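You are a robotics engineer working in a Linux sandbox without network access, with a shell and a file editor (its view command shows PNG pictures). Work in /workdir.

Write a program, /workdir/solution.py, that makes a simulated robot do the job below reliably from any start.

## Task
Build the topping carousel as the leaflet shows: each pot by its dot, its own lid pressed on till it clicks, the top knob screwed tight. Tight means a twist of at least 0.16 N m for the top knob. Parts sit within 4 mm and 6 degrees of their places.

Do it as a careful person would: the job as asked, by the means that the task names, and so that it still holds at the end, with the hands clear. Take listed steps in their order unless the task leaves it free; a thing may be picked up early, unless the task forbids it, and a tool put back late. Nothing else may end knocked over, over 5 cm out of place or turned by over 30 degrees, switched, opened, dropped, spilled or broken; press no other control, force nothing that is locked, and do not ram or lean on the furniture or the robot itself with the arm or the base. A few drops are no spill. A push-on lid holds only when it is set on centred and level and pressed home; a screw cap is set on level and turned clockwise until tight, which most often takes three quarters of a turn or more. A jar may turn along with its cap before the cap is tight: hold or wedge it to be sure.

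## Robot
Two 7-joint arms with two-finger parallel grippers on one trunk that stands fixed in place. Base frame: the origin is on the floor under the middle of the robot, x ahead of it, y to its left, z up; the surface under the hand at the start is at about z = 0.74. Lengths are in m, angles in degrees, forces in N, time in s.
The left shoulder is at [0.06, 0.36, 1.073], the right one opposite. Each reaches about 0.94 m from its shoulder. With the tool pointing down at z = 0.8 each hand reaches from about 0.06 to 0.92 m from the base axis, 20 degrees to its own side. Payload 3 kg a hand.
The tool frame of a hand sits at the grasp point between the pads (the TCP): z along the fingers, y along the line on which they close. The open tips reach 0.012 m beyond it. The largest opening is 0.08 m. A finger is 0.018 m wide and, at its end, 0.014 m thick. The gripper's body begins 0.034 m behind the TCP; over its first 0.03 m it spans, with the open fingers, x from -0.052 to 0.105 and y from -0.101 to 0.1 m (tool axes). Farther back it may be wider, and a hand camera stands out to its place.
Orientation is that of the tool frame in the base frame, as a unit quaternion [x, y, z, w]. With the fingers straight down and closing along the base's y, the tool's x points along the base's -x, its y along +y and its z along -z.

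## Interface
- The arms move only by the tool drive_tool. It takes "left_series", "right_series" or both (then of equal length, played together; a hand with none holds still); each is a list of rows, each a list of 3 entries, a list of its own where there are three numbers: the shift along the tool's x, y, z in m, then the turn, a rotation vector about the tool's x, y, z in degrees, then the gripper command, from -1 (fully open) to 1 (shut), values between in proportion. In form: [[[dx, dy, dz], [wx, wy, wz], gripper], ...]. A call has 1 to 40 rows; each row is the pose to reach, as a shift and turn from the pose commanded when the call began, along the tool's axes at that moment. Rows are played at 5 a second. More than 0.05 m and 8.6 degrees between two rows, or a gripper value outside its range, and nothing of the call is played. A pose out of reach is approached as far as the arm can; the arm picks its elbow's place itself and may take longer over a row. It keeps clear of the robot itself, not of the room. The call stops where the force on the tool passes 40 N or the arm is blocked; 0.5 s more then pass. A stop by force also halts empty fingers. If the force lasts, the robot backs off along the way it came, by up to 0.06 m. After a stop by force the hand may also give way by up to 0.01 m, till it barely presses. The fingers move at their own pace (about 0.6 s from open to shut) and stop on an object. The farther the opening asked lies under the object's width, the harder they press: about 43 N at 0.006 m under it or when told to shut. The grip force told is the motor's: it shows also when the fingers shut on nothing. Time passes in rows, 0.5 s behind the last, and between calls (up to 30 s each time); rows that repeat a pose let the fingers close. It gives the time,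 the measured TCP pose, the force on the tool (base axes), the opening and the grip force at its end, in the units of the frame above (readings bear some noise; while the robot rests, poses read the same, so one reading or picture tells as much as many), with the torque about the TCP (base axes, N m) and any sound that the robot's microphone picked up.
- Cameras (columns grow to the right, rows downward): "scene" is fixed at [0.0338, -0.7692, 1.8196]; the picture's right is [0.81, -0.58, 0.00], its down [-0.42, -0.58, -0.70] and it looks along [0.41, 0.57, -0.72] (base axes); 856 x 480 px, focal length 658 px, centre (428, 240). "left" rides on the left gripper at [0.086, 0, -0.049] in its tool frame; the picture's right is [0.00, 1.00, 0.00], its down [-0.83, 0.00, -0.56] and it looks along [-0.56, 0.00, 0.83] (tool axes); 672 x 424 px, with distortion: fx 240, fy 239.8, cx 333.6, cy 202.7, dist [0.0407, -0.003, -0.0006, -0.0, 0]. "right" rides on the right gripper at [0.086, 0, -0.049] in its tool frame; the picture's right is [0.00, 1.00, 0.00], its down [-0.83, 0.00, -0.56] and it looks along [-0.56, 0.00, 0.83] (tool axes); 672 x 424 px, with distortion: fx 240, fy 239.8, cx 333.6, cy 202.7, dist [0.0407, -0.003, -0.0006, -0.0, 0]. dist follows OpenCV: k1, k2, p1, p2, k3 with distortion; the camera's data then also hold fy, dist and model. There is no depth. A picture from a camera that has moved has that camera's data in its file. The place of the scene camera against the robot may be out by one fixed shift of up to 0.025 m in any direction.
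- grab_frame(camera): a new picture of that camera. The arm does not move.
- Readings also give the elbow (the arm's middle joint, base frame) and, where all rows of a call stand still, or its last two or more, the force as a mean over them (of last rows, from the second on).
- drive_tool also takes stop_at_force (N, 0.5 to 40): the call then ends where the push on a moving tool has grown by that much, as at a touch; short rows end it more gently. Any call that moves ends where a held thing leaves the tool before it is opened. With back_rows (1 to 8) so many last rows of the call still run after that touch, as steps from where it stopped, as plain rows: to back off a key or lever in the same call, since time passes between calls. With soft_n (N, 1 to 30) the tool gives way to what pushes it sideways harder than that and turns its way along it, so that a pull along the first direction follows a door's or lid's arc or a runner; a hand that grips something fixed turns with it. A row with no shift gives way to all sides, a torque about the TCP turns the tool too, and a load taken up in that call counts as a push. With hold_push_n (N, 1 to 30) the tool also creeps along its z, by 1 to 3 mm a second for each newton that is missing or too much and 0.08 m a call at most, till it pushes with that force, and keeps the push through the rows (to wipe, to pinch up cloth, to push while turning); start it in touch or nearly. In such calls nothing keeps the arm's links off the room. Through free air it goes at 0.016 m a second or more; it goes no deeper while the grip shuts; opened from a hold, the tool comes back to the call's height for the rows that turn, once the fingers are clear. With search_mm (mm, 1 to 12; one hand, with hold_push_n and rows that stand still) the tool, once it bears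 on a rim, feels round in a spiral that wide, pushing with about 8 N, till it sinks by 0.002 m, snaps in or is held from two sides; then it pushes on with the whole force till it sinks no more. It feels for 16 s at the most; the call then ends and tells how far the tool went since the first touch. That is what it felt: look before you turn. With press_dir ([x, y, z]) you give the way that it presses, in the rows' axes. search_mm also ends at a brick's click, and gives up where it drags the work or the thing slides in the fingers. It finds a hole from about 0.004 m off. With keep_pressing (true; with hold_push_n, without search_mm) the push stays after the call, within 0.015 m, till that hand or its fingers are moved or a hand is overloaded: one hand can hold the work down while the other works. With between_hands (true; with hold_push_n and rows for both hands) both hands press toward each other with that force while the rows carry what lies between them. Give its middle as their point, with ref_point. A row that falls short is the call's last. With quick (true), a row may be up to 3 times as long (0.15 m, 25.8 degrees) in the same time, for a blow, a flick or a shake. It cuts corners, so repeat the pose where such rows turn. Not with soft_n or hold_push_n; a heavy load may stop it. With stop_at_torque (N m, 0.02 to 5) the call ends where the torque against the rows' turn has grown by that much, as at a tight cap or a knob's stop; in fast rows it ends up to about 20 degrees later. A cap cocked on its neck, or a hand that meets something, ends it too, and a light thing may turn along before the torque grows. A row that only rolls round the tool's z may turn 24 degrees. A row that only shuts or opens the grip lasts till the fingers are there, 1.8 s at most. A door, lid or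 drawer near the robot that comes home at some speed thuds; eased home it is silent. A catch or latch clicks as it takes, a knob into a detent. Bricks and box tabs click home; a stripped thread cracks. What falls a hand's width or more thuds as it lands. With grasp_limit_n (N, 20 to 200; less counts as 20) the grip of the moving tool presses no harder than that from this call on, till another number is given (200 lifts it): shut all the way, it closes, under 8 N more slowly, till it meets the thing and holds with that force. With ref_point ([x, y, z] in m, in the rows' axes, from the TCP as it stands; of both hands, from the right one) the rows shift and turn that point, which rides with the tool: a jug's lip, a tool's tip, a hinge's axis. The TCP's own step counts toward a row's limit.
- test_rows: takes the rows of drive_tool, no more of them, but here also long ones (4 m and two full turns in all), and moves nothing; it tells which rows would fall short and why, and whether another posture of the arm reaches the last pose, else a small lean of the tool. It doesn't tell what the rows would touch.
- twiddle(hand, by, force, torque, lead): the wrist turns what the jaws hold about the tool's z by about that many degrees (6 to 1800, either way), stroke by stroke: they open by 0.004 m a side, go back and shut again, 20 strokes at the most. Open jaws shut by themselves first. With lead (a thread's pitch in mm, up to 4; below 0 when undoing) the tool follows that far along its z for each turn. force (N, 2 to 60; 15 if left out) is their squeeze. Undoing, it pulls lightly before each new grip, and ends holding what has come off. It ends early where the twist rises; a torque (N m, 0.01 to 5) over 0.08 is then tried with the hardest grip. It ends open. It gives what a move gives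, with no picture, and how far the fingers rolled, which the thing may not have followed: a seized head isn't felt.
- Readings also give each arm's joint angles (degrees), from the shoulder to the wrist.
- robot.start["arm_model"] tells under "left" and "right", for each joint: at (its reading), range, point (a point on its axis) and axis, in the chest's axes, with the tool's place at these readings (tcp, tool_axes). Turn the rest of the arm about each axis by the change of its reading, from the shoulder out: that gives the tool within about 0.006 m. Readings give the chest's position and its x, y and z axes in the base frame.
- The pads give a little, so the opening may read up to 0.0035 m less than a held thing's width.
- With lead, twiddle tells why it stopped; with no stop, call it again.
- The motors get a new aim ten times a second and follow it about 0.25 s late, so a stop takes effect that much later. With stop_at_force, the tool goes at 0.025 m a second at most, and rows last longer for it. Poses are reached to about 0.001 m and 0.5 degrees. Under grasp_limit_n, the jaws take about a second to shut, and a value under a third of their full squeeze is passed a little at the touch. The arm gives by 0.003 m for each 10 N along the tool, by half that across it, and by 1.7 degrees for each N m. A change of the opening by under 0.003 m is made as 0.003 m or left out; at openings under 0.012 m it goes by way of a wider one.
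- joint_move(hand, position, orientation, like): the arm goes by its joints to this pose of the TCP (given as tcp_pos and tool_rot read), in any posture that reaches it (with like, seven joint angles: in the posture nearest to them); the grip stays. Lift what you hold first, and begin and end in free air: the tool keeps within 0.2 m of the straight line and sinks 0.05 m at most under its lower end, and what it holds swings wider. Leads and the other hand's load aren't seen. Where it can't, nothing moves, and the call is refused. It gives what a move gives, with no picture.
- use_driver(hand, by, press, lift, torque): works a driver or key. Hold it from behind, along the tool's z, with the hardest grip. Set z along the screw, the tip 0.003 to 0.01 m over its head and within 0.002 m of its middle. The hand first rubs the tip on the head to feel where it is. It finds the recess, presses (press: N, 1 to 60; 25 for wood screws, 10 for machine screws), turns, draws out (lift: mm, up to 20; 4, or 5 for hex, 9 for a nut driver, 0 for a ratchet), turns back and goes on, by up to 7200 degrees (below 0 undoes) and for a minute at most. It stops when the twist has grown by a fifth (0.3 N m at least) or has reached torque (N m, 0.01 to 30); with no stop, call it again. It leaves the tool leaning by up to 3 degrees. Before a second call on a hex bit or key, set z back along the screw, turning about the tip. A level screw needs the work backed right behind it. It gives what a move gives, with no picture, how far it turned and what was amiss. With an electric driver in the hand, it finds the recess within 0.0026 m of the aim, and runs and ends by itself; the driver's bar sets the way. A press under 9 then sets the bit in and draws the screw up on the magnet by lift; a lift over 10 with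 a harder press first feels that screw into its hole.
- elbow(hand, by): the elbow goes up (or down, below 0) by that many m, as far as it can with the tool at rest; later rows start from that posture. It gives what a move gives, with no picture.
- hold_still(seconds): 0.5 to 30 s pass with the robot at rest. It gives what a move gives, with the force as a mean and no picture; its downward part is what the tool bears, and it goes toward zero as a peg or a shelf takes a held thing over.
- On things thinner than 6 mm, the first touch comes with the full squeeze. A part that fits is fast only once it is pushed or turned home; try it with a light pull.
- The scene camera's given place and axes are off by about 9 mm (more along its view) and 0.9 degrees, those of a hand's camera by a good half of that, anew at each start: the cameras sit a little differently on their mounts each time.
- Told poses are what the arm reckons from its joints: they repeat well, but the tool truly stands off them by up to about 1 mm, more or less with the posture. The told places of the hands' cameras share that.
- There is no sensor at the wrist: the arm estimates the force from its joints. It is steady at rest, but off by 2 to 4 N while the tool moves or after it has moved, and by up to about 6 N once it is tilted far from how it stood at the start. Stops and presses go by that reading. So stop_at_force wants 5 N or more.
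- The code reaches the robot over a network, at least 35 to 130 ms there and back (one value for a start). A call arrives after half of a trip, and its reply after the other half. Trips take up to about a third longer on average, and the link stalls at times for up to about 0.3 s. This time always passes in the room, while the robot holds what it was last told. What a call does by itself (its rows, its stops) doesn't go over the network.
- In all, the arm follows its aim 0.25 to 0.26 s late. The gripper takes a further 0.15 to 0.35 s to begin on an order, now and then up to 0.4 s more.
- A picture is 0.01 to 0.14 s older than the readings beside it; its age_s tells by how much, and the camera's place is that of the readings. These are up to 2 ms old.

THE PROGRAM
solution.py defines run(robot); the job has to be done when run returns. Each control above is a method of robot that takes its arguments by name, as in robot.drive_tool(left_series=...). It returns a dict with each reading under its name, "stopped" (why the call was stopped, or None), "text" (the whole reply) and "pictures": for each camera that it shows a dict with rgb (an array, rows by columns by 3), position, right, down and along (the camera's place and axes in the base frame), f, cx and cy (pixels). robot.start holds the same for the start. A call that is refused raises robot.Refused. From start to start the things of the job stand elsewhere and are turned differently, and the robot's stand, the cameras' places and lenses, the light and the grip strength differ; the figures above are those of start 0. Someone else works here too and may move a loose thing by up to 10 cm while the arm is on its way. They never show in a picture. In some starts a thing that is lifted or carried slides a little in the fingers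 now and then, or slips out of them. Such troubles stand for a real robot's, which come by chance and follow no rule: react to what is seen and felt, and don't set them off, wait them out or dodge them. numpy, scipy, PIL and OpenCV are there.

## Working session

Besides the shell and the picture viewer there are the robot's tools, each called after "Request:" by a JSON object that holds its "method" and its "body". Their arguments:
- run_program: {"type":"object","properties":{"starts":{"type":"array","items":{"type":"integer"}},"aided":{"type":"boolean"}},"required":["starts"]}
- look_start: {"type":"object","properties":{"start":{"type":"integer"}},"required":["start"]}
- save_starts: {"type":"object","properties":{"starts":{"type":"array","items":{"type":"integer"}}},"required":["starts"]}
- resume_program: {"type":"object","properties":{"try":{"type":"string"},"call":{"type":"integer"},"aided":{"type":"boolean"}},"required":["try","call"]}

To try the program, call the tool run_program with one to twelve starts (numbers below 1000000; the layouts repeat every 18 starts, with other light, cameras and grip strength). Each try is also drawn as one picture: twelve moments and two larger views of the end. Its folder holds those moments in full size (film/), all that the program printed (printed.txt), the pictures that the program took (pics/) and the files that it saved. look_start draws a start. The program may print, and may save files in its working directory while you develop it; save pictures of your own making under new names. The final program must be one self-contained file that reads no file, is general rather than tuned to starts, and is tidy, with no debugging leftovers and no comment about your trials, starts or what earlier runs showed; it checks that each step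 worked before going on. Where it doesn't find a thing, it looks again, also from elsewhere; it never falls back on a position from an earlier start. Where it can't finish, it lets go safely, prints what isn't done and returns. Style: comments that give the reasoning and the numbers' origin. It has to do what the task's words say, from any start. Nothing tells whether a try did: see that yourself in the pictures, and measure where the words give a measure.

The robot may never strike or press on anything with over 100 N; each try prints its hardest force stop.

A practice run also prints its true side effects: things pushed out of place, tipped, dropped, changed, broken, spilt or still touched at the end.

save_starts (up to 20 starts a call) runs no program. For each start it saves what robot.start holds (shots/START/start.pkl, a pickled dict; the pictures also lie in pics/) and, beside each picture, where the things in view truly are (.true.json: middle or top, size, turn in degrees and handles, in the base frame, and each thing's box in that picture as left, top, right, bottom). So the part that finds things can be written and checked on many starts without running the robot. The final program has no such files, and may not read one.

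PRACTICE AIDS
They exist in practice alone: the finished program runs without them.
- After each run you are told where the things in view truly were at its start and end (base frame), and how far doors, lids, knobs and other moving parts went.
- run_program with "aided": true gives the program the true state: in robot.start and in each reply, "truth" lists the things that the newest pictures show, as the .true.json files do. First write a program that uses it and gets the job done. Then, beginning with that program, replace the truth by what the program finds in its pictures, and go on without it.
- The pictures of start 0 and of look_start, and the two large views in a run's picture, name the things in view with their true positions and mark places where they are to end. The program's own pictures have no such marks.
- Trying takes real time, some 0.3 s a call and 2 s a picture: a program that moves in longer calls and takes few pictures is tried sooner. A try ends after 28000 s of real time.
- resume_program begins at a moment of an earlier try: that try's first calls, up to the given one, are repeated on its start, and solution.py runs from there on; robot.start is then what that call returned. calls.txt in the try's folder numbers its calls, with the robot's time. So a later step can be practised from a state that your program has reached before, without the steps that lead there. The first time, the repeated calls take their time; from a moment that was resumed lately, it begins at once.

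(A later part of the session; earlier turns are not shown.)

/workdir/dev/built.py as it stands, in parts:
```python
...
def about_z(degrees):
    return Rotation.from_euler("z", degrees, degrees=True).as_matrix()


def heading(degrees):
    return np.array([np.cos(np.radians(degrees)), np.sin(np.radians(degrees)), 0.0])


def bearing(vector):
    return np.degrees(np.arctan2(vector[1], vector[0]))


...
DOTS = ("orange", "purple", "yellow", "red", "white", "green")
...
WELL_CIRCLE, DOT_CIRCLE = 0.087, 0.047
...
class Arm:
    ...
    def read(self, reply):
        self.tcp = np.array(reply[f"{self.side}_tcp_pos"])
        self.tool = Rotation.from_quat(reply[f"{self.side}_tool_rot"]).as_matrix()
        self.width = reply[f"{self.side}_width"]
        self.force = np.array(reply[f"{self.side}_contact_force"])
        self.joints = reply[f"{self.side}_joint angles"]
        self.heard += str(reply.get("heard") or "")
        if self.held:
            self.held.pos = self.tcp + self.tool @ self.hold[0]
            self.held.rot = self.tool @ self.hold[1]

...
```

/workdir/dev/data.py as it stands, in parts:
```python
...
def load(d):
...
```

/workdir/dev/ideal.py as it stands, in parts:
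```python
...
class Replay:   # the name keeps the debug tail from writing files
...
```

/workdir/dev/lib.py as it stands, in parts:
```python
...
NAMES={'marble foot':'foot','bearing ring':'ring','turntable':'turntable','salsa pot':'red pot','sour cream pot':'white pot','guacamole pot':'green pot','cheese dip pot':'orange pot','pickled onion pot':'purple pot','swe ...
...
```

```bash
cd /workdir/dev/src; sed -n 320,620p 60_job.py
```

```text
        yaws = np.array([yaw for yaw in yaws if abs(axis @ heading(yaw + 90)) < 0.2])
        # A thing rights itself from well within the lean at which it would topple.
        play = 0.6 * np.degrees(np.arctan2(thing.shape.profile[0, 0], thing.shape.height / 2))
        for arm, pitch, shallow in itertools.product(self.arms, (LEAN_RANGE[1], 10, -5, -20, -45), SHALLOWS):
            for yaw, cost in zip(yaws, self.taking(thing, arm, yaws, pitch, shallow)):
                lean = np.degrees(np.arctan2(axis @ heading(yaw), axis[2]))
                cost += 15 * abs(axis @ heading(yaw + 90))
                for aim in (0, -90, 90, 180):
                    wanted = pitch + wrap(lean - aim)
                    miss = abs(wanted - np.clip(wanted, *LEAN_RANGE))
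                    if np.isfinite(cost) and miss < (12 if aim else play):
                        options.append((cost + abs(aim) / 15 + miss / 10 + abs(wanted) / 100,
                                        Grip(arm, yaw, pitch, shallow, None), np.clip(wanted, *LEAN_RANGE)))
        spots = self.table.free_spots(thing, (0.5, thing.pos[1]), away_from)
        for _, grip, end_pitch in sorted(options, key=lambda entry: entry[0])[:12]:
            load = (thing.to_base(thing.shape.skin) - thing.grip_point(*grip[1:4])) @ tool_rotation(*grip[1:3])
            if landing := self.landing(grip.arm, thing, load, grip.yaw, end_pitch, spots):
                note("stand up", thing.name, grip.arm.side, grip[1:], end_pitch, landing, _)  # DBG
                self.pick(thing, grip)
                self.set_down(grip.arm, *landing, end_pitch)
                return True
        return False

    def make_room(self, thing):
        """Move the loose neighbour that most likely keeps the hands from a thing or its seat."""
        places = thing.pos, self.table.seat(thing)[1]
        near = [(min(apart(other.pos, place) for place in places) - other.top + TABLE_Z, other)
                for other in self.table.known() if not other.done and other is not thing]
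        for gap, other in sorted(near, key=lambda entry: entry[0]):
            if gap < 0.1 and (self.stand_up if other.tilt > 8 else self.move_aside)(other, places):
                return
        raise Trouble("no hand could get at it")

    def advance(self, thing):
        """Take a part one step nearer to its seat: upright, then within one hand's reach, then home."""
        for other in self.table.known():
            self.table.rest(other)
        if thing.pos is None:
            self.find(thing)
            if thing.pos is None:
                raise Trouble("it is nowhere to be seen")
        elif thing.tilt > 8:
            if not self.stand_up(thing):
                self.make_room(thing)
        elif grip := self.grip_to_seat(thing):
            self.pick(thing, grip)
            self.place(thing, grip)
            self.inspect(thing, grip.arm)
        elif not self.move_aside(thing):
            self.make_room(thing)

    # ------------------------------------------------------------------------ handling

    def pick(self, thing, grip):
        arm, table = grip.arm, self.table
        self.tried[thing.name].append(grip)
        self.take_turn(arm)
        self.travel(arm, thing.grip_point(*grip[1:4]) + HOVER * UP, grip.yaw, grip.pitch, thing.width + CLEARANCE)
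        # A second look follows with the fingertips just over the thing, as it may be moved meanwhile.
        for span, height in ((0.012, thing.top + 0.022), (0.004, 0)):
            view = arm.look()
            table.watch(view, [thing])
            thing.doubted = not table.confirm([view], thing, span)
            if any(other.doubted and apart(other.pos, thing.pos) < 0.25 for other in table.known()):
                raise Trouble("something has been moved")
            table.rest(thing)
            point = thing.grip_point(*grip[1:4])
            if arm.move(at_height(point, max(point[2], height)), step=0.005, rest=1, stop_at_force=7):
                if arm.tcp[2] > point[2] + 0.003:      # a touch any lower is a tray's rim
                    thing.doubted = True
                    raise Trouble("the hand met something on the way down")
                arm.move(arm.tcp + 0.0015 * UP)
        arm.move(opening=0, rest=3)
        if abs(arm.width - thing.width) > (0.003 if thing.tilt < 8 else 0.005):
            thing.doubted = True
            raise Trouble("the fingers did not close on it")
        # The jaws centre it along their line.
        thing.pos = thing.pos + arm.tool[:, 1] * ((arm.tcp - point) @ arm.tool[:, 1])
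        self.came_from = [at_height(thing.pos, table.level(thing.pos))] * bool(thing.tilt < 0.01 and thing.pos[2] < TABLE_Z + 0.01)
        arm.take(thing)
        arm.heard = ""

    def remeasure(self, arm, view):
        """See how the held thing lies in the fingers, and return the pitch that sets it upright.

        It can only slide in the pads' plane and turn about the closing line. What it seems to be
        off along that line is the camera's error, which the seat in the same picture shares.
        """
        thing, (yaw, pitch) = arm.held, arm.angles()
        before = thing.pos, thing.rot
        align([view], thing, 0.0045, lifts=np.arange(-0.018, 0.004, 0.0015), step=0.0015)
        adjust([view], [thing], (0.004, 0.002, 0.004, 0, 5, 0), yaw=yaw)
        edges = evidence([view], thing)[0]
        lean = np.degrees(np.arcsin(thing.rot[:, 2] @ heading(yaw)))
        note("in hand", thing.name, ((thing.pos - before[0]) @ about_z(yaw) * 1000).round(1), "lean %.1f e %.2f" % (lean, edges))  # DBG
        if edges < 0.22 or abs(lean) > 12:
            thing.pos, thing.rot = before
            raise Trouble("it does not lie in the fingers as it should")
        if abs(lean) < 2:                      # within the fit's scatter
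            thing.rot, lean = about_z(thing.yaw), 0
        arm.take(thing)
        return pitch + lean

    def set_down(self, arm, spot, yaw, pitch):
        thing, down = arm.held, spot + stand_off(arm.load(), pitch) * UP
        self.travel(arm, down + BERTH * UP, yaw, pitch)
        arm.move(down - 0.002 * UP, step=0.0015, stop_at_force=6)
        arm.let_go()
        upright = thing.tilt < 35
        if upright:
            thing.pos, thing.rot = at_height(thing.pos, spot[2]), about_z(thing.yaw)
        arm.rise(HOVER)
        thing.doubted = not (upright and abs(pitch) < 45 and self.table.confirm([arm.look()], thing, 0.012))

    def place(self, thing, grip):
        """Carry the held thing over its seat, measure both there, and put it in."""
        arm, table = grip.arm, self.table
        yaw, pitch = grip.end_yaw, grip.pitch
        for _ in range(3):
            guide, seat, _ = table.seat(thing)
            over = at_height(seat, self.hover_height(thing))
            self.travel(arm, arm.tcp_for(over, tool_rotation(yaw, pitch)), yaw, pitch)
            view = arm.look()
            pitch = self.remeasure(arm, view)
            if thing.kind == "turntable":      # it hides the foot, last seen just before
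                break
            if not table.confirm_base([view]):
                table["foot"].doubted = True
                raise Trouble("the carousel is not where it was")
            if guide is not table.base() and not table.confirm([view], guide, 0.005):
                guide.doubted = True
                raise Trouble(f"the {guide.name} is not in its place")
            if apart(table.seat(thing)[1], seat) < 0.012:
                break
        _, seat, mouth = table.seat(thing)
        if thing.kind == "tier":
            yaw += wrap(*table.turn_due(thing))
        table["foot"].doubted = True           # should what follows fail, it gets a fresh look
        if arm.move(arm.tcp_for(at_height(seat, mouth + 0.008), tool_rotation(yaw, pitch)), yaw, pitch,
                    step=0.005, rest=1, stop_at_force=7):
            raise Trouble("something is in the way")
        arm.look(); note("LOW", thing.name)  # DBG
        if thing.kind == "knob":
            self.screw_on(arm)
        else:
            if thing.kind in STACK:
                self.thread(arm, self.release_height(thing))
            else:
                self.sink(arm, seat, mouth)
            if thing.kind == "lid":
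                self.press(arm, seat)
            if thing.kind == "tier": arm.look(); note("DOWN", thing.name)  # DBG
            arm.let_go()
        table["foot"].doubted = False
        thing.pos = seat
        table.settle(thing)

    def feel_for_bore(self, arm):
        arm.move(rest=1, hold_push_n=10, search_mm=4, press_dir=(-UP @ arm.aim_tool).tolist())

    def thread(self, arm, depth):
        """Slide the held part down the spindle. It may stand on the tip, and it may catch where
        the stud widens into the shaft, 0.013 m lower."""
        thing, past = arm.held, SPINDLE_TIP - 0.02
        for _ in range(3):
            if thing.pos[2] < past + 0.002 or not arm.lower(past):
                break
            self.feel_for_bore(arm)
        if thing.pos[2] > past + 0.002:
            raise Trouble("it did not go onto the spindle")
        for _ in range(4):                     # the bore has 0.3 mm of play and rubs on the way
            if thing.pos[2] > depth + 0.008:
                arm.lower(depth + 0.005, step=0.004, force=14)
        if thing.pos[2] > depth + 0.015:
            raise Trouble("it sticks on the spindle")
        if thing.pos[2] > depth + 0.001:
            arm.lower(depth - 0.002 * (thing.kind in ("spacer", "tier")))

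    def sink(self, arm, seat, mouth):
        """Lower the held thing into its seat. If it lands on the rim, lift it and try a little
        to the side: rubbing round would only spin the turntable."""
        thing = arm.held
        offsets = [np.zeros(3)] + [radius * heading(start + arm.angles()[0] + 90 * i)
                                   for radius, start in ((0.0018, 0), (0.003, 45)) for i in (0, 2, 1, 3)]
        for offset in offsets:
            if offset.any():
                arm.move(arm.tcp_for(at_height(seat + offset, mouth + 0.004)), step=0.003, rest=1)
            arm.lower(seat[2] - 0.004)
            if thing.pos[2] < (seat[2] + mouth) / 2:
                return
            arm.rise(0.005)
            arm.look(); note("MISSED", thing.name)  # DBG
        raise Trouble("it did not go into its seat")

    def press(self, arm, seat):
        """Lids snap home between 14 and 20 N; a call is cut off at 40 N."""
        for force in (22, 12):
            if "snap" not in arm.heard:
                arm.lower(seat[2] - 0.016, step=0.001, force=force)
        if "snap" not in arm.heard:
            raise Trouble("it did not click")

    def screw_on(self, arm):
        """Set the knob on the stud and turn it till the twist is well over the 0.16 N m asked."""
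        arm.lower(SPINDLE_TIP - 0.008, step=0.001, force=5)
        if arm.held.pos[2] > SPINDLE_TIP - 0.002:
            self.feel_for_bore(arm)
        knob, arm.held = arm.held, None
        for _ in range(6):                     # the thread takes about seven turns
            reply = arm.order("twiddle", hand=arm.side, by=720, force=20, torque=0.25, lead=1.25)
            arm.aim, arm.aim_tool, arm.opening = arm.tcp, arm.tool, arm.width
            note("twiddle", arm.tcp, reply.get("fingers rolled"), reply["stopped"], reply.get("heard"))  # DBG
            if "torque" in str(reply["stopped"]):
                return
        knob.doubted = True
        raise Trouble("it did not come tight")

    def inspect(self, thing, arm):
        """Draw the hand up and see whether the thing sits where it belongs. If one picture
        leaves doubt, the thing is looked at from all round before the next step."""
        table = self.table
        arm.rise(max(HOVER, SPINDLE_TIP + 0.03 - arm.aim[2] if thing.kind in STACK else 0))
        view = arm.look()
        table.confirm_base([view])
        table.watch(view, [thing])
        aside, lean = (0.001, 0) if thing.kind in STACK else (0.002, 3)
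        slack = aside, aside, 0.004, lean, lean, table.slack(thing)[5]
        if table.confirm([view], thing, 0.0015, slack, lifts=np.arange(0, 0.012, 0.002)) and table.seated(thing):
            table.settle(thing)
        else:
            thing.doubted = True
        if thing.kind == "knob":  # DBG
            table.confirm([view], table["tier"], 0.003, turns=range(-20, 21, 2)); table.seated(table["tier"])  # DBG

    def put_back(self, arm):
        """Set the held thing on the table, where it came from if that can be done."""
        thing = arm.held
        if apart(thing.pos, self.table["foot"].pos) < 0.1:
            with contextlib.suppress(Trouble):     # straight up and out of its seat
                arm.rise(max(0, self.hover_height(thing) - thing.pos[2]))
        for spot in self.came_from + self.table.free_spots(thing, (0.45, thing.pos[1])):
            if arm.held and (landing := self.landing(arm, thing, arm.load(), *arm.angles(), [spot])):
                with contextlib.suppress(Trouble):
                    self.set_down(arm, *landing, arm.angles()[1])
        if arm.held:                           # there is no way to a free spot: down where it is
            with contextlib.suppress(Trouble):
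                arm.lower(TABLE_Z, step=0.003)
            thing.doubted = True
            arm.let_go()

    def recover(self):
        """Leave both hands empty and raised."""
        for arm in self.arms:
            with contextlib.suppress(Trouble):
                if arm.held:
                    self.put_back(arm)
                if not arm.parked:
                    arm.move(opening=min(OPEN, max(arm.opening, arm.width + CLEARANCE)), rest=2)
                    arm.rise(max(0, 0.96 - arm.aim[2]))

    def build(self):
        """Work through the leaflet. Each round first finds whatever has gone from its place."""
        self.survey()
        table, rounds = self.table, collections.Counter()
        for thing in table.things:
            thing.doubted = thing.pos is None
        while True:
            thing = (next((thing for thing in table.things[::-1] if thing.doubted), None)
                     or next((table[name] for name in ORDER if not table[name].done), None))
            if thing is None or rounds[thing, thing.doubted] == TRIES:
                return
            rounds[thing, thing.doubted] += 1
            note("=====", thing.name, "find" * thing.doubted)  # DBG
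            try:
                self.find(thing) if thing.doubted else self.advance(thing)
            except Trouble as trouble:
                print(f"{thing.name}: {trouble}")
                note("TROUBLE", thing.name, trouble)  # DBG
                self.recover()


def run(robot):
    job = Job(robot)
    try:
        job.build()
    except Trouble as trouble:
        print(trouble)
    for arm in job.arms:
        with contextlib.suppress(Trouble):
            job.park(arm)
    missing = [name for name in ORDER if not job.table[name].done]
    print("Not done: " + ", ".join(missing) if missing else "The carousel is built.")
    return job  # DBG
```

```bash
cd /workdir; python3 dev/build.py; ls runs | tail -20; cat dev/build.py; cat dev/debug.py
```

```text
1774 lines
020_start1
020_start2
020_start3
020_start4
020_start6
020_start7
021_start0
021_start1
021_start13
021_start3
021_start7
021_start8
022_start0
022_start10
022_start11
022_start14
022_start2
022_start4
022_start6
022_start9
import glob,sys,re
src=''.join(open(f).read() for f in sorted(glob.glob('/workdir/dev/src/[0-9]*.py')))
dev=src+open('/workdir/dev/debug.py').read()
open('/workdir/dev/built.py','w').write(dev)
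if __name__=='__main__':
    final=''.join(l for l in src.splitlines(True) if '# DBG' not in l)
    open('/workdir/solution.py','w').write(final if 'final' in sys.argv else dev)
    compile(final,'f','exec'); print(len(final.splitlines()),'lines')


# ---- development only
import time as _time, pickle as _pickle, re as _re
_NOTES, _CALLS, _T = [], [], [0.0]
def note(*a):
    if isinstance(a[0], Arm):
        arm, r, goal, opt = a
        extra = [l for l in r['text'].split('\n') if not _re.match(r'(time_s|left_|right_|chest|head|stops so far|\w+ joints allow)', l)]
        a = ('    mv', arm.side[0], 'goal', goal[:3].round(4), '%.0f/%.0f' % tuple(goal[3:]), 'err', ((arm.tcp - goal[:3]) * 1000).round(1), 'F', arm.force, 'w', arm.width, 'j', np.round(arm.joints).astype(int), ' '.join(f'{k[:9]}={v}' for k, v in opt.items() if k != 'press_dir'), '|'.join(extra).replace("the force on the tool changed by as much as was asked; the commanded pose now lies on the row's line, as far along as the tool got", 'touch')[:300])
    with np.printoptions(precision=4, suppress=True, linewidth=300):
        _NOTES.append('%3d %6.1f ' % (len(_CALLS), _T[0]) + ' '.join('%.4g' % x if isinstance(x, float) else str(x) for x in a))
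class _Recorder:
    def __init__(s, robot):
        s.robot, s.start, s.Refused = robot, robot.start, robot.Refused
    def __getattr__(s, name):
        def call(**kw):
            r = getattr(s.robot, name)(**kw)
            _T[0] = r.get('time_s', _T[0])
            _CALLS.append((name, kw, {k: ({c: {a: b for a, b in p.items() if a != 'rgb'} for c, p in v.items()} if k == 'pictures' else v) for k, v in r.items()}))
            return r
        return call
_run = run
def run(robot):
    t0 = _time.process_time()
    try:
        return _run(_Recorder(robot))
    finally:
        note('cpu', _time.process_time() - t0)
        if type(robot).__name__ != 'Replay':
            open('notes.txt', 'w').write('\n'.join(_NOTES) + '\n')
            _pickle.dump((robot.start, _CALLS), open('calls.pkl', 'wb'))
_survey = Job.survey
def _survey_dump(self):
    _survey(self)
    if type(getattr(self.arms[0].robot, 'robot', self.arms[0].robot)).__name__ != 'Replay':
        _pickle.dump(([(t.pos, t.rot) for t in self.table.things], {k: (v.heights if isinstance(v, Relief) else v) for k, v in self.table.__dict__.items() if k != 'things'}), open('table.pkl', 'wb'))
Job.survey = _survey_dump
```

Request:
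{"method": "run_program", "body": {"starts": [0,2,4,6], "aided": true}}

```text
start 0: the program ran to its end; ended at 1023 s after 389 calls; force stops 0; side effects: none; picture: runs/023_start0/film.png
truly, at the start (base frame, m): marble foot middle [0.622, 0.129, 0.829], turned 70.0 degrees; bearing ring middle [0.766, 0.548, 0.75], turned -90.0 degrees; turntable middle [0.606, 0.408, 0.764], turned -90.0 degrees; salsa pot middle [0.603, -0.144, 0.765], turned -90.0 degrees; sour cream pot middle [0.747, -0.064, 0.765], turned 23.0 degrees; guacamole pot middle [0.521, -0.062, 0.765], turned -90.0 degrees; cheese dip pot middle [0.685, -0.144, 0.765], turned -90.0 degrees; pickled onion pot middle [0.602, -0.049, 0.765], turned 31.0 degrees; sweet corn pot middle [0.521, -0.144, 0.765], turned -90.0 degrees; spacer column middle [0.406, 0.632, 0.77], turned -39.0 degrees; bottle tier middle [0.773, 0.39, 0.759], turned -90.0 degrees; red sauce bottle middle [0.833, 0.039, 0.785], turned -138.0 degrees; green sauce bottle middle [0.934, -0.163, 0.785], turned -77.0 degrees; red lid middle [0.589, -0.446, 0.747], turned -128.0 degrees; white lid middle [0.603, -0.226, 0.751], turned -90.0 degrees; green lid middle [0.738, -0.401, 0.747], turned -67.0 degrees
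truly, at the end (base frame, m): marble foot middle [0.622, 0.129, 0.829], turned 70.0 degrees; turntable middle [0.622, 0.13, 0.796], turned -93.0 degrees; sour cream pot middle [0.695, 0.082, 0.802], turned 21.0 degrees; guacamole pot middle [0.7, 0.169, 0.802], turned -91.0 degrees; pickled onion pot middle [0.55, 0.176, 0.802], turned 108.0 degrees; sweet corn pot middle [0.544, 0.09, 0.802], turned -34.0 degrees; bottle tier middle [0.622, 0.13, 0.89], turned -94.0 degrees; red sauce bottle middle [0.626, 0.183, 0.925], turned -158.0 degrees; green sauce bottle middle [0.619, 0.075, 0.925], turned -18.0 degrees; white lid middle [0.695, 0.082, 0.82], turned -88.0 degrees; green lid middle [0.7, 0.169, 0.82], turned 5.0 degrees; orange lid middle [0.627, 0.216, 0.82], turned -38.0 degrees; purple lid middle [0.55, 0.176, 0.82], turned -89.0 degrees; yellow lid middle [0.544, 0.09, 0.82], turned -100.0 degrees; top knob middle [0.622, 0.129, 0.921], turned -81.0 degrees
ring: something has been moved
ring: something has been moved
The carousel is built.

start 2: the program ran to its end; ended at 1070 s after 413 calls; force stops 0; side effects: none; picture: runs/023_start2/film.png
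truly, at the start (base frame, m): marble foot middle [0.647, 0.12, 0.829], turned -76.0 degrees; bearing ring middle [0.766, 0.661, 0.746], turned 144.0 degrees; turntable middle [0.606, 0.408, 0.764], turned -90.0 degrees; salsa pot middle [0.603, -0.144, 0.765], turned -90.0 degrees; sour cream pot middle [0.685, -0.062, 0.765], turned -90.0 degrees; guacamole pot middle [0.349, -0.012, 0.761], turned 93.0 degrees; cheese dip pot middle [0.685, -0.144, 0.765], turned -90.0 degrees; pickled onion pot middle [0.603, -0.062, 0.765], turned -90.0 degrees; sweet corn pot middle [0.521, -0.144, 0.765], turned -90.0 degrees; spacer column middle [0.33, 0.249, 0.77], turned 54.0 degrees; bottle tier middle [0.773, 0.39, 0.759], turned -90.0 degrees; red sauce bottle middle [0.855, 0.055, 0.785], turned 113.0 degrees; green sauce bottle middle [0.901, -0.033, 0.785], turned -45.0 degrees; red lid middle [0.446, -0.426, 0.747], turned -71.0 degrees; white lid middle [0.603, -0.226, 0.751], turned -90.0 degrees; green lid middle [0.743, -0.314, 0.751], turned -120.0 degrees
truly, at the end (base frame, m): marble foot middle [0.647, 0.12, 0.829], turned -76.0 degrees; turntable middle [0.647, 0.12, 0.796], turned -93.0 degrees; salsa pot middle [0.644, 0.034, 0.802], turned -93.0 degrees; sour cream pot middle [0.72, 0.074, 0.802], turned -92.0 degrees; guacamole pot middle [0.724, 0.16, 0.802], turned 91.0 degrees; cheese dip pot middle [0.651, 0.206, 0.802], turned 89.0 degrees; pickled onion pot middle [0.574, 0.166, 0.802], turned -84.0 degrees; sweet corn pot middle [0.571, 0.08, 0.802], turned -31.0 degrees; spacer column middle [0.648, 0.12, 0.846], turned 47.0 degrees; bottle tier middle [0.647, 0.119, 0.89], turned -95.0 degrees; red sauce bottle middle [0.653, 0.173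, 0.925], turned 93.0 degrees; green sauce bottle middle [0.642, 0.066, 0.925], turned -5.0 degrees; red lid middle [0.644, 0.034, 0.82], turned -71.0 degrees; white lid middle [0.72, 0.074, 0.82], turned -87.0 degrees; green lid middle [0.724, 0.16, 0.82], turned -36.0 degrees; orange lid middle [0.651, 0.206, 0.82], turned -42.0 degrees
orange lid: it slipped out of the fingers
spacer: a pose was out of reach
spacer: a pose was out of reach
spacer: it slipped out of the fingers
The carousel is built.

start 4: the program ran to its end; ended at 1012 s after 376 calls; force stops 0; side effects: none; picture: runs/023_start4/film.png
truly, at the start (base frame, m): marble foot middle [0.632, -0.001, 0.829], turned -91.0 degrees; bearing ring middle [0.571, 0.583, 0.746], turned -179.0 degrees; turntable middle [0.594, 0.288, 0.764], turned -87.0 degrees; salsa pot middle [0.603, -0.244, 0.765], turned -90.0 degrees; sour cream pot middle [0.71, -0.168, 0.765], turned -86.0 degrees; guacamole pot middle [0.521, -0.162, 0.765], turned -90.0 degrees; cheese dip pot middle [0.685, -0.244, 0.765], turned -90.0 degrees; pickled onion pot middle [0.603, -0.162, 0.765], turned -90.0 degrees; sweet corn pot middle [0.438, -0.185, 0.761], turned -77.0 degrees; spacer column middle [0.707, 0.597, 0.77], turned -87.0 degrees; bottle tier middle [0.762, 0.279, 0.759], turned -87.0 degrees; red sauce bottle middle [0.926, -0.226, 0.785], turned 46.0 degrees; green sauce bottle middle [0.916, -0.147, 0.785], turned 89.0 degrees; red lid middle [0.539, -0.514, 0.747], turned -56.0 degrees; white lid middle [0.603, -0.326, 0.751], turned -90.0 degrees; green lid middle [0.658, -0.507, 0.747], turned 161.0 degrees
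truly, at the end (base frame, m): marble foot middle [0.561, 0.046, 0.829], turned -94.0 degrees; turntable middle [0.561, 0.046, 0.796], turned -88.0 degrees; salsa pot middle [0.564, -0.041, 0.802], turned -89.0 degrees; sour cream pot middle [0.637, 0.006, 0.802], turned -87.0 degrees; pickled onion pot middle [0.485, 0.086, 0.802], turned -91.0 degrees; sweet corn pot middle [0.488, 0.001, 0.802], turned -68.0 degrees; bottle tier middle [0.561, 0.045, 0.89], turned -86.0 degrees; red sauce bottle middle [0.556, 0.099, 0.925], turned 25.0 degrees; green sauce bottle middle [0.564, -0.009, 0.925], turned 161.0 degrees; red lid middle [0.564, -0.041, 0.82], turned -56.0 degrees; white lid middle [0.637, 0.006, 0.82], turned -89.0 degrees; green lid middle [0.634, 0.092, 0.82], turned -147.0 degrees; orange lid middle [0.559, 0.132, 0.82], turned -29.0 degrees; purple lid middle [0.485, 0.086, 0.82], turned -89.0 degrees; yellow lid middle [0.488, 0.001, 0.82], turned -18.0 degrees; top knob middle [0.561, 0.046, 0.921], turned -87.0 degrees
ring: it slipped out of the fingers
turntable: it slipped out of the fingers
The carousel is built.

start 6: the program ran to its end; ended at 1047 s after 383 calls; force stops 0; side effects: none; picture: runs/023_start6/film.png
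truly, at the start (base frame, m): marble foot middle [0.668, 0.275, 0.829], turned 17.0 degrees; bearing ring middle [0.814, 0.694, 0.75], turned -92.0 degrees; turntable middle [0.649, 0.56, 0.764], turned -92.0 degrees; salsa pot middle [0.653, 0.006, 0.765], turned -90.0 degrees; sour cream pot middle [0.778, 0.1, 0.765], turned 150.0 degrees; guacamole pot middle [0.571, 0.088, 0.765], turned -90.0 degrees; cheese dip pot middle [0.735, 0.006, 0.765], turned -90.0 degrees; pickled onion pot middle [0.653, 0.088, 0.765], turned -90.0 degrees; sweet corn pot middle [0.571, 0.006, 0.765], turned -90.0 degrees; spacer column middle [0.605, 0.83, 0.77], turned -86.0 degrees; bottle tier middle [0.815, 0.536, 0.759], turned -92.0 degrees; red sauce bottle middle [0.631, -0.139, 0.789], turned -178.0 degrees; green sauce bottle middle [0.871, 0.212, 0.785], turned -59.0 degrees; red lid middle [0.571, -0.158, 0.751], turned -90.0 degrees; white lid middle [0.653, -0.076, 0.751], turned -90.0 degrees; green lid middle [0.814, -0.161, 0.751], turned 98.0 degrees
truly, at the end (base frame, m): turntable middle [0.668, 0.275, 0.796], turned -97.0 degrees; sour cream pot middle [0.737, 0.223, 0.802], turned 145.0 degrees; guacamole pot middle [0.747, 0.309, 0.802], turned -94.0 degrees; cheese dip pot middle [0.678, 0.361, 0.802], turned -63.0 degrees; pickled onion pot middle [0.598, 0.326, 0.802], turned -84.0 degrees; sweet corn pot middle [0.589, 0.242, 0.802], turned -95.0 degrees; bottle tier middle [0.668, 0.275, 0.89], turned -97.0 degrees; red sauce bottle middle [0.674, 0.329, 0.925], turned -178.0 degrees; green sauce bottle middle [0.662, 0.22, 0.925], turned -48.0 degrees; white lid middle [0.737, 0.223, 0.82], turned -131.0 degrees; green lid middle [0.747,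 0.309, 0.82], turned 98.0 degrees; orange lid middle [0.678, 0.361, 0.82], turned -160.0 degrees; purple lid middle [0.598, 0.326, 0.82], turned 167.0 degrees; yellow lid middle [0.589, 0.242, 0.82], turned 6.0 degrees; top knob middle [0.668, 0.275, 0.921], turned 80.0 degrees
tier: something has been moved
The carousel is built.
```

```bash
cd /workdir; python3 dev/lids.py lid '023_*' | tail -40; cat dev/lids.py; cat dev/data.py; cat dev/lib.py
```

```text
023_start0 202  yellow lid [-0. 0.4 1.1] 1.7 0.57 r 40/-0 | 35.1 35.1 38.8 29.6 P27.2* 
023_start0 229  purple lid [-0.3 0.8 0.7] 1.3 0.52 r -40/0 | 29.0 P26.2* 
023_start0 246  orange lid [0.1 0.4 -0.2] 0.8 0.49 l -100/-0 | 29.5 P26.4* 
023_start0 264  green lid [-0.2 -0.2 -0.3] -0.6 0.41 r 200/-15 | 31.8 P27.9* 
023_start0 279  white lid [2.5 -1.2 -1.] -0.8 0.43 r 140/0 | 29.8 P26.8* 
023_start0 294  red lid [-0.1 0.3 -0.3] 0.1 0.53 r 90/-0 | 30.3 P27.7* 
023_start2 178  yellow lid [-0.4 -0.3 0.7] 0.5 0.53 r 40/-0 | 35.9 33.6 31.4 P23.8* 
023_start2 201  purple lid [0. 0. -0.4] 0.0 0.50 r -40/0 | 35.4 35.4 31.1 P26.3* 
023_start2 243  orange lid [-0.3 -0.3 0.2] 1.5 0.49 l -100/-0 | 29.7 P25.3* 
023_start2 259  green lid [2. 0.9 -1.8] -3.0 0.49 r 200/-18 | 32.5 P29.0* 
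023_start2 275  white lid [-0.5 0.7 1.5] 1.6 0.48 r 140/0 | 30.0 P26.4* 
023_start2 291  red lid [-0.6 -0. 0.3] 1.0 0.66 r -30/-15 | 33.1 P30.0* 
023_start4 208  yellow lid [-0.4 0.8 0.8] 0.7 0.48 r 40/0 | 30.0 P25.1* 
023_start4 223  purple lid [0.8 -0.7 0.3] -0.4 0.44 r -40/0 | 28.9 P25.7* 
023_start4 239  orange lid [-0.3 0.2 -1.8] -0.3 0.53 r 220/0 | 31.2 P26.8* 
023_start4 255  green lid [-1.3 0.3 1.] 1.3 0.43 r 200/-0 | 30.8 P27.9* 
023_start4 270  white lid [-1.1 1. 1.3] 1.4 0.48 r 140/0 | 28.9 P25.5* 
023_start4 285  red lid [0.4 0.2 0.5] -0.3 0.46 r 90/15 | 30.5 P27.2* 
023_start6 167  yellow lid [0.1 0.5 0.6] 1.3 0.45 r 40/-0 | 29.5 P27.8* 
023_start6 186  purple lid [1.2 0.2 -0.6] -0.1 0.53 l 90/-15 | 30.4 P28.2* 
023_start6 201  orange lid [-0.9 -0.1 0.8] 1.6 0.52 l -100/0 | 28.9 P25.7* 
023_start6 231  green lid [-0.3 0.6 -0.3] 0.1 0.41 l -160/0 | 31.0 P27.7* 
023_start6 246  white lid [-1.1 0.6 0.5] 0.7 0.56 l -160/15 | 31.7 P29.1* 
023_start6 275  red lid [-1.6 0.2 0.6] 1.2 0.46 l 50/0 | 36.6 36.6 30.1 P26.2* 
import re,sys,glob
for d in sorted(sum([glob.glob('/workdir/runs/'+p) for p in sys.argv[2:]],[])):
    cur=None
    for l in open(d+'/notes.txt'):
        m=re.search(r'in hand (\w+ %s) \[(.*?)\] lean (\S+) e (\S+)'%sys.argv[1],l)
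        if m: cur=[d[-10:],l[:4],m[1],'['+' '.join(m[2].split())+']',m[3],m[4]]; first=True
        elif cur and 'mv' in l and 'stop_at_f' in l:
            g=re.search(r'mv (\w) goal \[(.*?)\] (\S+) err \[(.*?)\]',l); z=float(g[2].split()[2])*1000+float(g[4].split()[2])
            f=re.search(r'stop_at_f=(\d+)',l)[1]
            if f=='7': cur+= [g[1],g[3],'|']
            else: cur.append('%s%.1f%s'%('' if f=='6' else 'P',z-800,'*' if 'snap' in l else ''))
        elif cur and ('SEATED' in l or 'TROUBLE' in l):
            print(' '.join(cur), 'T' if 'TROUBLE' in l else ''); cur=None
"""Views of the aided runs with calibrated cameras and the true poses."""
from lib import *
def load(d):
    R=Replay(d); built._NOTES.clear(); built._CALLS.clear()
    cache=d+'/cams.pkl'
    if os.path.exists(cache): cams=pickle.load(open(cache,'rb'))
    else:
        job=built.Job(built._Recorder(R)); job.survey(); cams={a.side:a.camera.__dict__ for a in job.arms}; pickle.dump(cams,open(cache,'wb'))
    C={}
    for s,dd in cams.items():
        C[s]=Camera.__new__(Camera); C[s].__dict__.update(dd)
    out=[]; w={'left':0.08,'right':0.08}
    for i,(n,kw,r) in enumerate(R.calls):
        for s in w: w[s]=r.get(s+'_width',w[s])
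        if n=='grab_frame' and 'truth' in r: out.append((i,kw['camera'],w[kw['camera']],r['truth']))
    return R,C,out
def things_of(tr):
    T=Table(); res=[]
    for t in tr:
        n=NAMES.get(t['name'],t['name'])
        n={'top knob':'knob','brass knob':'knob'}.get(n,n)
        try: th=T[n]
        except StopIteration: print('?',n); continue
        th.pos=np.array([*t['centre'][:2],t['foot_top_z'][0]]); th.rot=about_z(t['yaw']); th.true_tilt=t['tilt']; th.size=t['size']; res.append(th)
    return T,res
import glob,pickle,json,time,sys,os
sys.path.insert(0,'/workdir/dev')
import build
from built import *
import built
from geo import tile
np.set_printoptions(precision=4,suppress=True,linewidth=170)
def lview(l,cam): return View(l['pic'],cam,l['w'])
def show(v,things,others=(),scale=3,pad=25,full=False,gain=1.0):
    P=[t.outline(v,others)[0] for t in things]; P=np.vstack(P); H,W=v.image.shape[:2]
    uv=v.project(P) if len(P) else np.array([[0,0],[W,H]])
    lo=np.clip(uv.min(0)-pad,0,[W-10,H-10]).astype(int); hi=np.clip(uv.max(0)+pad,10,[W,H]).astype(int)
    if full: lo=np.array([0,0]); hi=np.array([W,H])
    im=np.clip(v.image*gain*(0.6+0.4*v.free[...,None]),0,255).astype(np.uint8)
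    im=cv2.resize(im[lo[1]:hi[1],lo[0]:hi[0],::-1],None,fx=scale,fy=scale,interpolation=cv2.INTER_CUBIC)
    for q in (uv-lo+0.5)*scale-0.5: cv2.circle(im,(int(round(q[0])),int(round(q[1]))),1,(255,255,0),-1)
    return im[::-1,::-1].copy()
NAMES={'marble foot':'foot','bearing ring':'ring','turntable':'turntable','salsa pot':'red pot','sour cream pot':'white pot','guacamole pot':'green pot','cheese dip pot':'orange pot','pickled onion pot':'purple pot','sweet corn pot':'yellow pot','spacer column':'spacer','bottle tier':'tier','red sauce bottle':'red bottle','green sauce bottle':'green bottle'}
def truth(lst): return {NAMES.get(t['name'],t['name']):np.array([t['centre'][0],t['centre'][1],t['foot_top_z'][0]]) for t in lst}

class End(Exception): pass
class Replay:
    replay=True
    class Refused(Exception): pass
    def __init__(s,d):
        s.d=d; s.start,s.calls=pickle.load(open(d+'/calls.pkl','rb')); s.i=0
        s.files=[f for f in sorted(glob.glob(d+'/pics/*.png'),key=lambda f:int(os.path.basename(f).split('_')[0])) if int(os.path.basename(f).split('_')[0])>0]
        s.pic={i:f for i,f in zip([i for i,c in enumerate(s.calls) if c[0]=='grab_frame'],s.files)}
    def picture(s,i):
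        c=s.calls[i][1]['camera']; return dict(s.calls[i][2]['pictures'][c],rgb=cv2.imread(s.pic[i])[:,:,::-1].copy())
    def __getattr__(s,name):
        def call(**kw):
            if s.i>=len(s.calls) or s.calls[s.i][0]!=name: raise End(f'{s.i} {name}')
            r=dict(s.calls[s.i][2])
            if name=='grab_frame': r['pictures']={kw['camera']:s.picture(s.i)}
            s.i+=1; return r
        return call
# A stand-in that follows the rows exactly, to check the control flow without the simulator.
class Ideal:
    replay=True
    class Refused(Exception): pass
    def __init__(s,n):
        s.start=pickle.load(open(f'/workdir/shots/{n}/start.pkl','rb')); s.state=dict(s.start)

def spy(d, calls, what=None):
    """Replay a run and draw the fits made at these call numbers."""
    R=Replay(d); built._NOTES.clear(); built._CALLS.clear(); shots=[]
    orig=built.evidence
    def ev(views,thing,others=()):
        r=orig(views,thing,others)
        if R.i in calls and sys._getframe(1).f_code.co_name in ('confirm','seen_in_hand') and (what is None or what in thing.name):
            im=show(views[0],[thing],others,scale=2 if thing.kind not in('turntable','foot') else 1,pad=18)
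            cv2.putText(im,f'{R.i} {thing.name} {r[0]:.2f}',(2,12),0,0.45,(255,255,255),1); shots.append(im)
        if R.i>max(calls): raise End
        return r
    built.evidence=ev
    try: built.run(R)
    except End as e: print('end',e)
    finally: built.evidence=orig
    return shots
```

View /workdir/runs/023_start2/film.png

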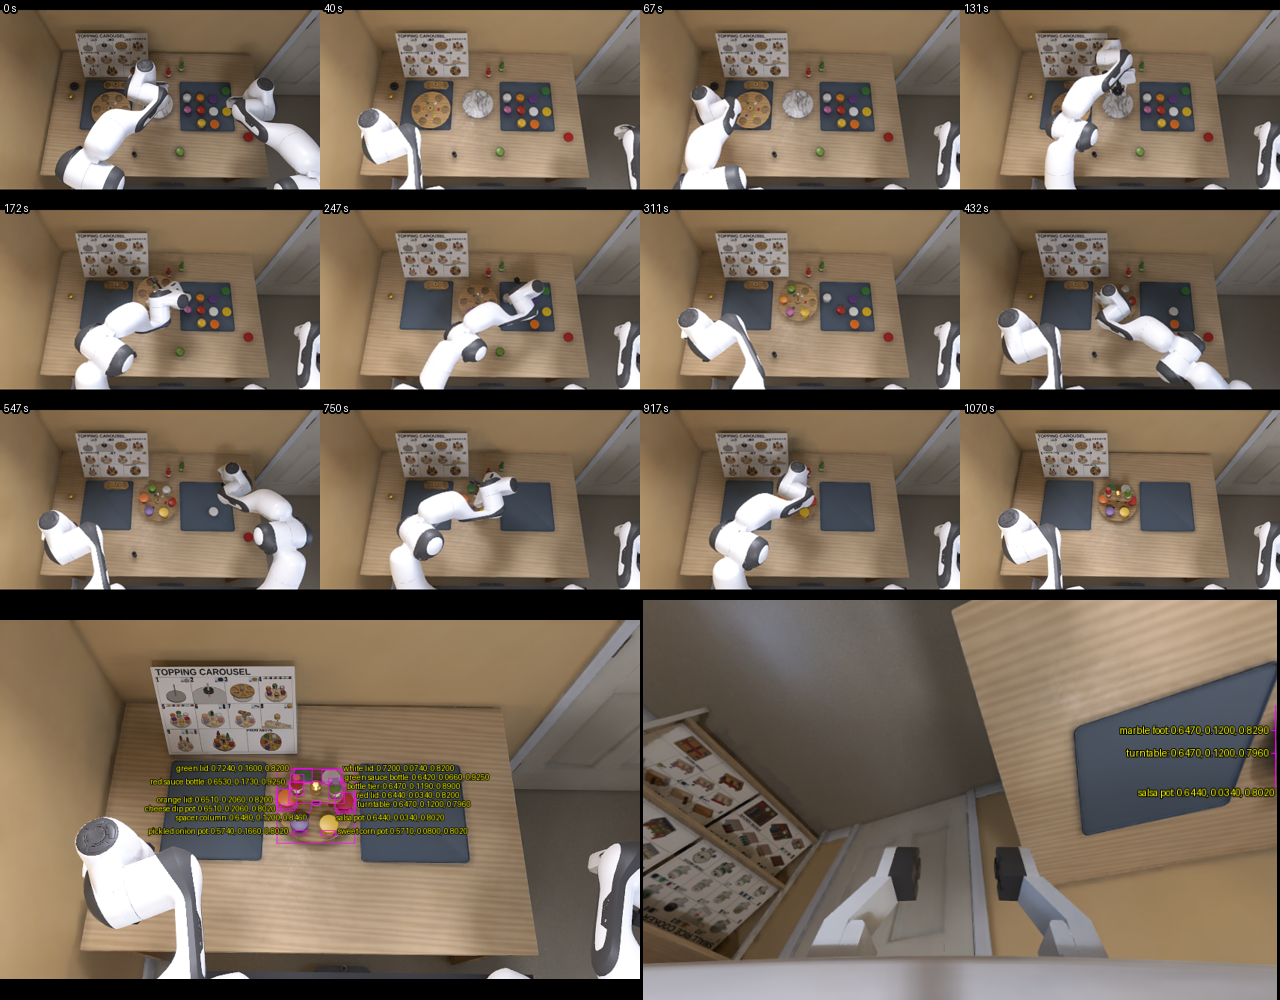

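```bash
cd /workdir; cat > dev/low.py <<'E'
from data import *
import re
for d in sorted(sum([glob.glob('/workdir/runs/'+p) for p in sys.argv[2:]],[])):
    R=Replay(d)
    L=open(d+'/notes.txt').read().split('\n')
    for l in L:
        m=re.match(r'\s*(\d+)\s+\S+ (LOW|MISSED|DOWN) (.*)',l)
        if not m or sys.argv[1] not in m[3]: continue
        i=int(m[1])-1; n,kw,r=R.calls[i]; side=kw['camera']
        tr={NAMES.get(t['name'],t['name']):t for t in r['truth']}
        name=m[3]; tool=Rotation.from_quat(r[side+'_tool_rot']).as_matrix(); yaw=bearing(tool[:,1])-90
        if name=='knob': name='top knob'
        if name not in tr: print(d[-10:],i,name,'not in truth'); continue
        t=tr[name]
        if 'lid' in name:
            g=tr.get(name.replace('lid','pot'))
            if not g: print(d[-10:],i,name,'no pot'); continue
            goal=np.array(g['centre'])
        elif 'pot' in name:
            g=tr['turntable']; goal=np.array(g['centre'])+WELL_CIRCLE*heading(g['yaw']+180+60*DOTS.index(name.split()[0]))
        elif name=='tier':
            g=tr.get('turntable'); print(d[-10:],i,m[2],t['yaw'],g and g['yaw'],t['tilt'],'tool yaw %.1f'%yaw); continue
        else: continue
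        print(d[-10:],i,m[2],name,side[0],'yaw %.0f'%yaw,((np.array(t['centre'])-goal)@about_z(yaw)*1000).round(1),'tilt',t['tilt'],'in hand',((np.array(t['centre'])-r[side+'_tcp_pos'])@about_z(yaw)*1000).round(1), 'pot tilt',g['tilt'])
E
cd dev; python3 low.py lid '023_*'; python3 low.py tier '023_*'; python3 - <<'E'
import pickle
s,c=pickle.load(open('/workdir/runs/023_start2/calls.pkl','rb'))
print([x for x in c if x[0]=='grab_frame'][40][2]['truth'][:3])
E
```

```text
[{'name': 'marble foot', 'centre': [0.647, 0.12, 0.829], 'size': [0.19, 0.19, 0.179], 'yaw': -76.0, 'tilt': 0, 'foot_top_z': [0.74, 0.919]}, {'name': 'bearing ring', 'centre': [0.648, 0.12, 0.77], 'size': [0.054, 0.054, 0.012], 'yaw': 179.0, 'tilt': 0, 'foot_top_z': [0.764, 0.776]}, {'name': 'turntable', 'centre': [0.648, 0.12, 0.796], 'size': [0.24, 0.24, 0.04], 'yaw': -91.0, 'tilt': 0, 'foot_top_z': [0.776, 0.816]}]Traceback (most recent call last):
  File "/workdir/dev/low.py", line 11, in <module>
    name=m[3]; tool=Rotation.from_quat(r[side+'_tool_rot']).as_matrix(); yaw=bearing(tool[:,1])-90
                                       ~^^^^^^^^^^^^^^^^^^
KeyError: 'right_tool_rot'
Traceback (most recent call last):
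  File "/workdir/dev/low.py", line 11, in <module>
    name=m[3]; tool=Rotation.from_quat(r[side+'_tool_rot']).as_matrix(); yaw=bearing(tool[:,1])-90
                                       ~^^^^^^^^^^^^^^^^^^
KeyError: 'left_tool_rot'
```

```bash
cd /workdir; grep -n "TROUBLE" runs/023_*/notes.txt; grep -n -B12 -A3 "out of reach" runs/023_start2/notes.txt | cut -c1-330 | head -80
```

```text
runs/023_start0/notes.txt:237: 40   98.4 TROUBLE ring something has been moved
runs/023_start0/notes.txt:296: 53  139.7 TROUBLE ring something has been moved
runs/023_start2/notes.txt:518:226  474.4 TROUBLE orange lid it slipped out of the fingers
runs/023_start2/notes.txt:676:300  650.0 TROUBLE spacer a pose was out of reach
runs/023_start2/notes.txt:683:303  657.6 TROUBLE spacer a pose was out of reach
runs/023_start2/notes.txt:701:315  689.8 TROUBLE spacer it slipped out of the fingers
runs/023_start4/notes.txt:262: 57  131.2 TROUBLE ring it slipped out of the fingers
runs/023_start4/notes.txt:345: 89  212.3 TROUBLE turntable it slipped out of the fingers
runs/023_start6/notes.txt:663:311  700.8 TROUBLE tier something has been moved
663-294  635.5     mv r goal [0.6418 0.0334 0.8278] -30/-15 err [ 1.3 -0.2  5.3] F [0.7 1.5 3.5] w 0.0546 j [28 48  4 81 12 59 54] stop_at_f=6 stopped in row 16 (right hand): touch
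664-295  639.7     mv r goal [0.6418 0.0334 0.8158] -30/-15 err [ 3.  -0.5 14.2] F [-0.6  2.   3.1] w 0.0546 j [28 48  4 81 12 58 54] stop_at_f=22 heard: snap|stopped in row 18 (right hand): touch
665-296  641.3     mv r goal [0.6418 0.0334 0.83  ] -30/-15 err [ 3.2 -0.2 -1. ] F [0.  1.9 0.1] w 0.0706 j [28 49  4 81 12 58 54]  
666-297  642.6     mv r goal [0.645  0.0332 0.904 ] -30/-15 err [-0.4 -0.8  0.3] F [-0.7  1.3  0. ] w 0.0706 j [28 42  4 81 12 65 55]  
667-298  642.6 confirm turntable [0.6483 0.1201 0.776 ] [0.  0.1 0. ] yaw 87.9 tilt 0.0 e 0.64 c 0.85
668-298  642.6 dots [5.9 0.  0.  0.  0.  0. ]
669-298  642.6 confirm red lid [0.6459 0.0335 0.8116] [ 0.4  0.4 -0.9] yaw 2.2 tilt 1.2 e 0.67 c 0.86
670-298  642.6 SEATED red lid [ 0.4  0.4 -0.9] tilt 1.2 turn 0.0
671-298  642.6 ===== spacer 
672-298  642.6 grip spacer (0.0, 'right', 140.0, -40.0, 0.0, 140.0)
673-298  642.6 route right cost 0.76 top 0.929 low 0.865 aside 0.00 n 26
674-299  649.1     mv r goal [0.3795 0.2145 0.8712] 113/-36 err [-0.8 -0.8 -1.3] F [ 0.   2.4 -0.8] w 0.0406 j [ 56  50  18  73 -37  89 -30]  
675:300  650.0     mv r goal [0.3289 0.249  0.863 ] 140/-40 err [ 31.4 -21.2   5. ] F [0.3 2.4 1. ] w 0.0406 j [ 58  50  19  76 -42  86 -35]  right hand out of reach, approached as far as the arm can: row 2 (row 2: the arm would meet the other arm; short by 0.007 m and 3.0 degrees)
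676:300  650.0 TROUBLE spacer a pose was out of reach
677-301  651.2     mv r goal [0.3603 0.2278 0.868 ] 124/-38 err [ 0.1 -0.1 -0.1] F [0.3 2.1 0.6] w 0.0566 j [ 58  50  19  76 -42  87 -36]  
678-302  653.4     mv r goal [0.3603 0.2278 0.96  ] 124/-38 err [-0.   0.1  0.1] F [0.7 2.3 0.3] w 0.0566 j [ 46  48  40  73 -53 101 -35]  
679-302  653.4 ===== spacer 
680-302  653.4 grip spacer (0.0, 'right', 190.0, -40.0, 0.0, 190.0)
681-302  653.4 route right cost 0.20 top 0.960 low 0.873 aside 0.01 n 11
682:303  657.6     mv r goal [0.3289 0.249  0.863 ] 190/-40 err [ 15.5 -10.6  57.5] F [ 0.5  1.2 -0.6] w 0.0406 j [ 28  54  63  93 -82  92 -47]  right hand out of reach, approached as far as the arm can: row 8 (row 8: the arm would meet the other arm; short by 0.01 m and 6.0 degrees)
683:303  657.6 TROUBLE spacer a pose was out of reach
684-304  658.8     mv r goal [0.3444 0.2384 0.9205] 157/-39 err [ 0.  -0.2  0. ] F [ 0.6  1.1 -0.5] w 0.0566 j [ 28  54  63  93 -82  92 -47]  
685-305  660.0     mv r goal [0.3444 0.2384 0.96  ] 157/-39 err [-0.5  0.6  0.1] F [0.3 2.4 0.5] w 0.0566 j [ 27  51  65  93 -79  94 -49]  
686-305  660.0 ===== spacer 
```

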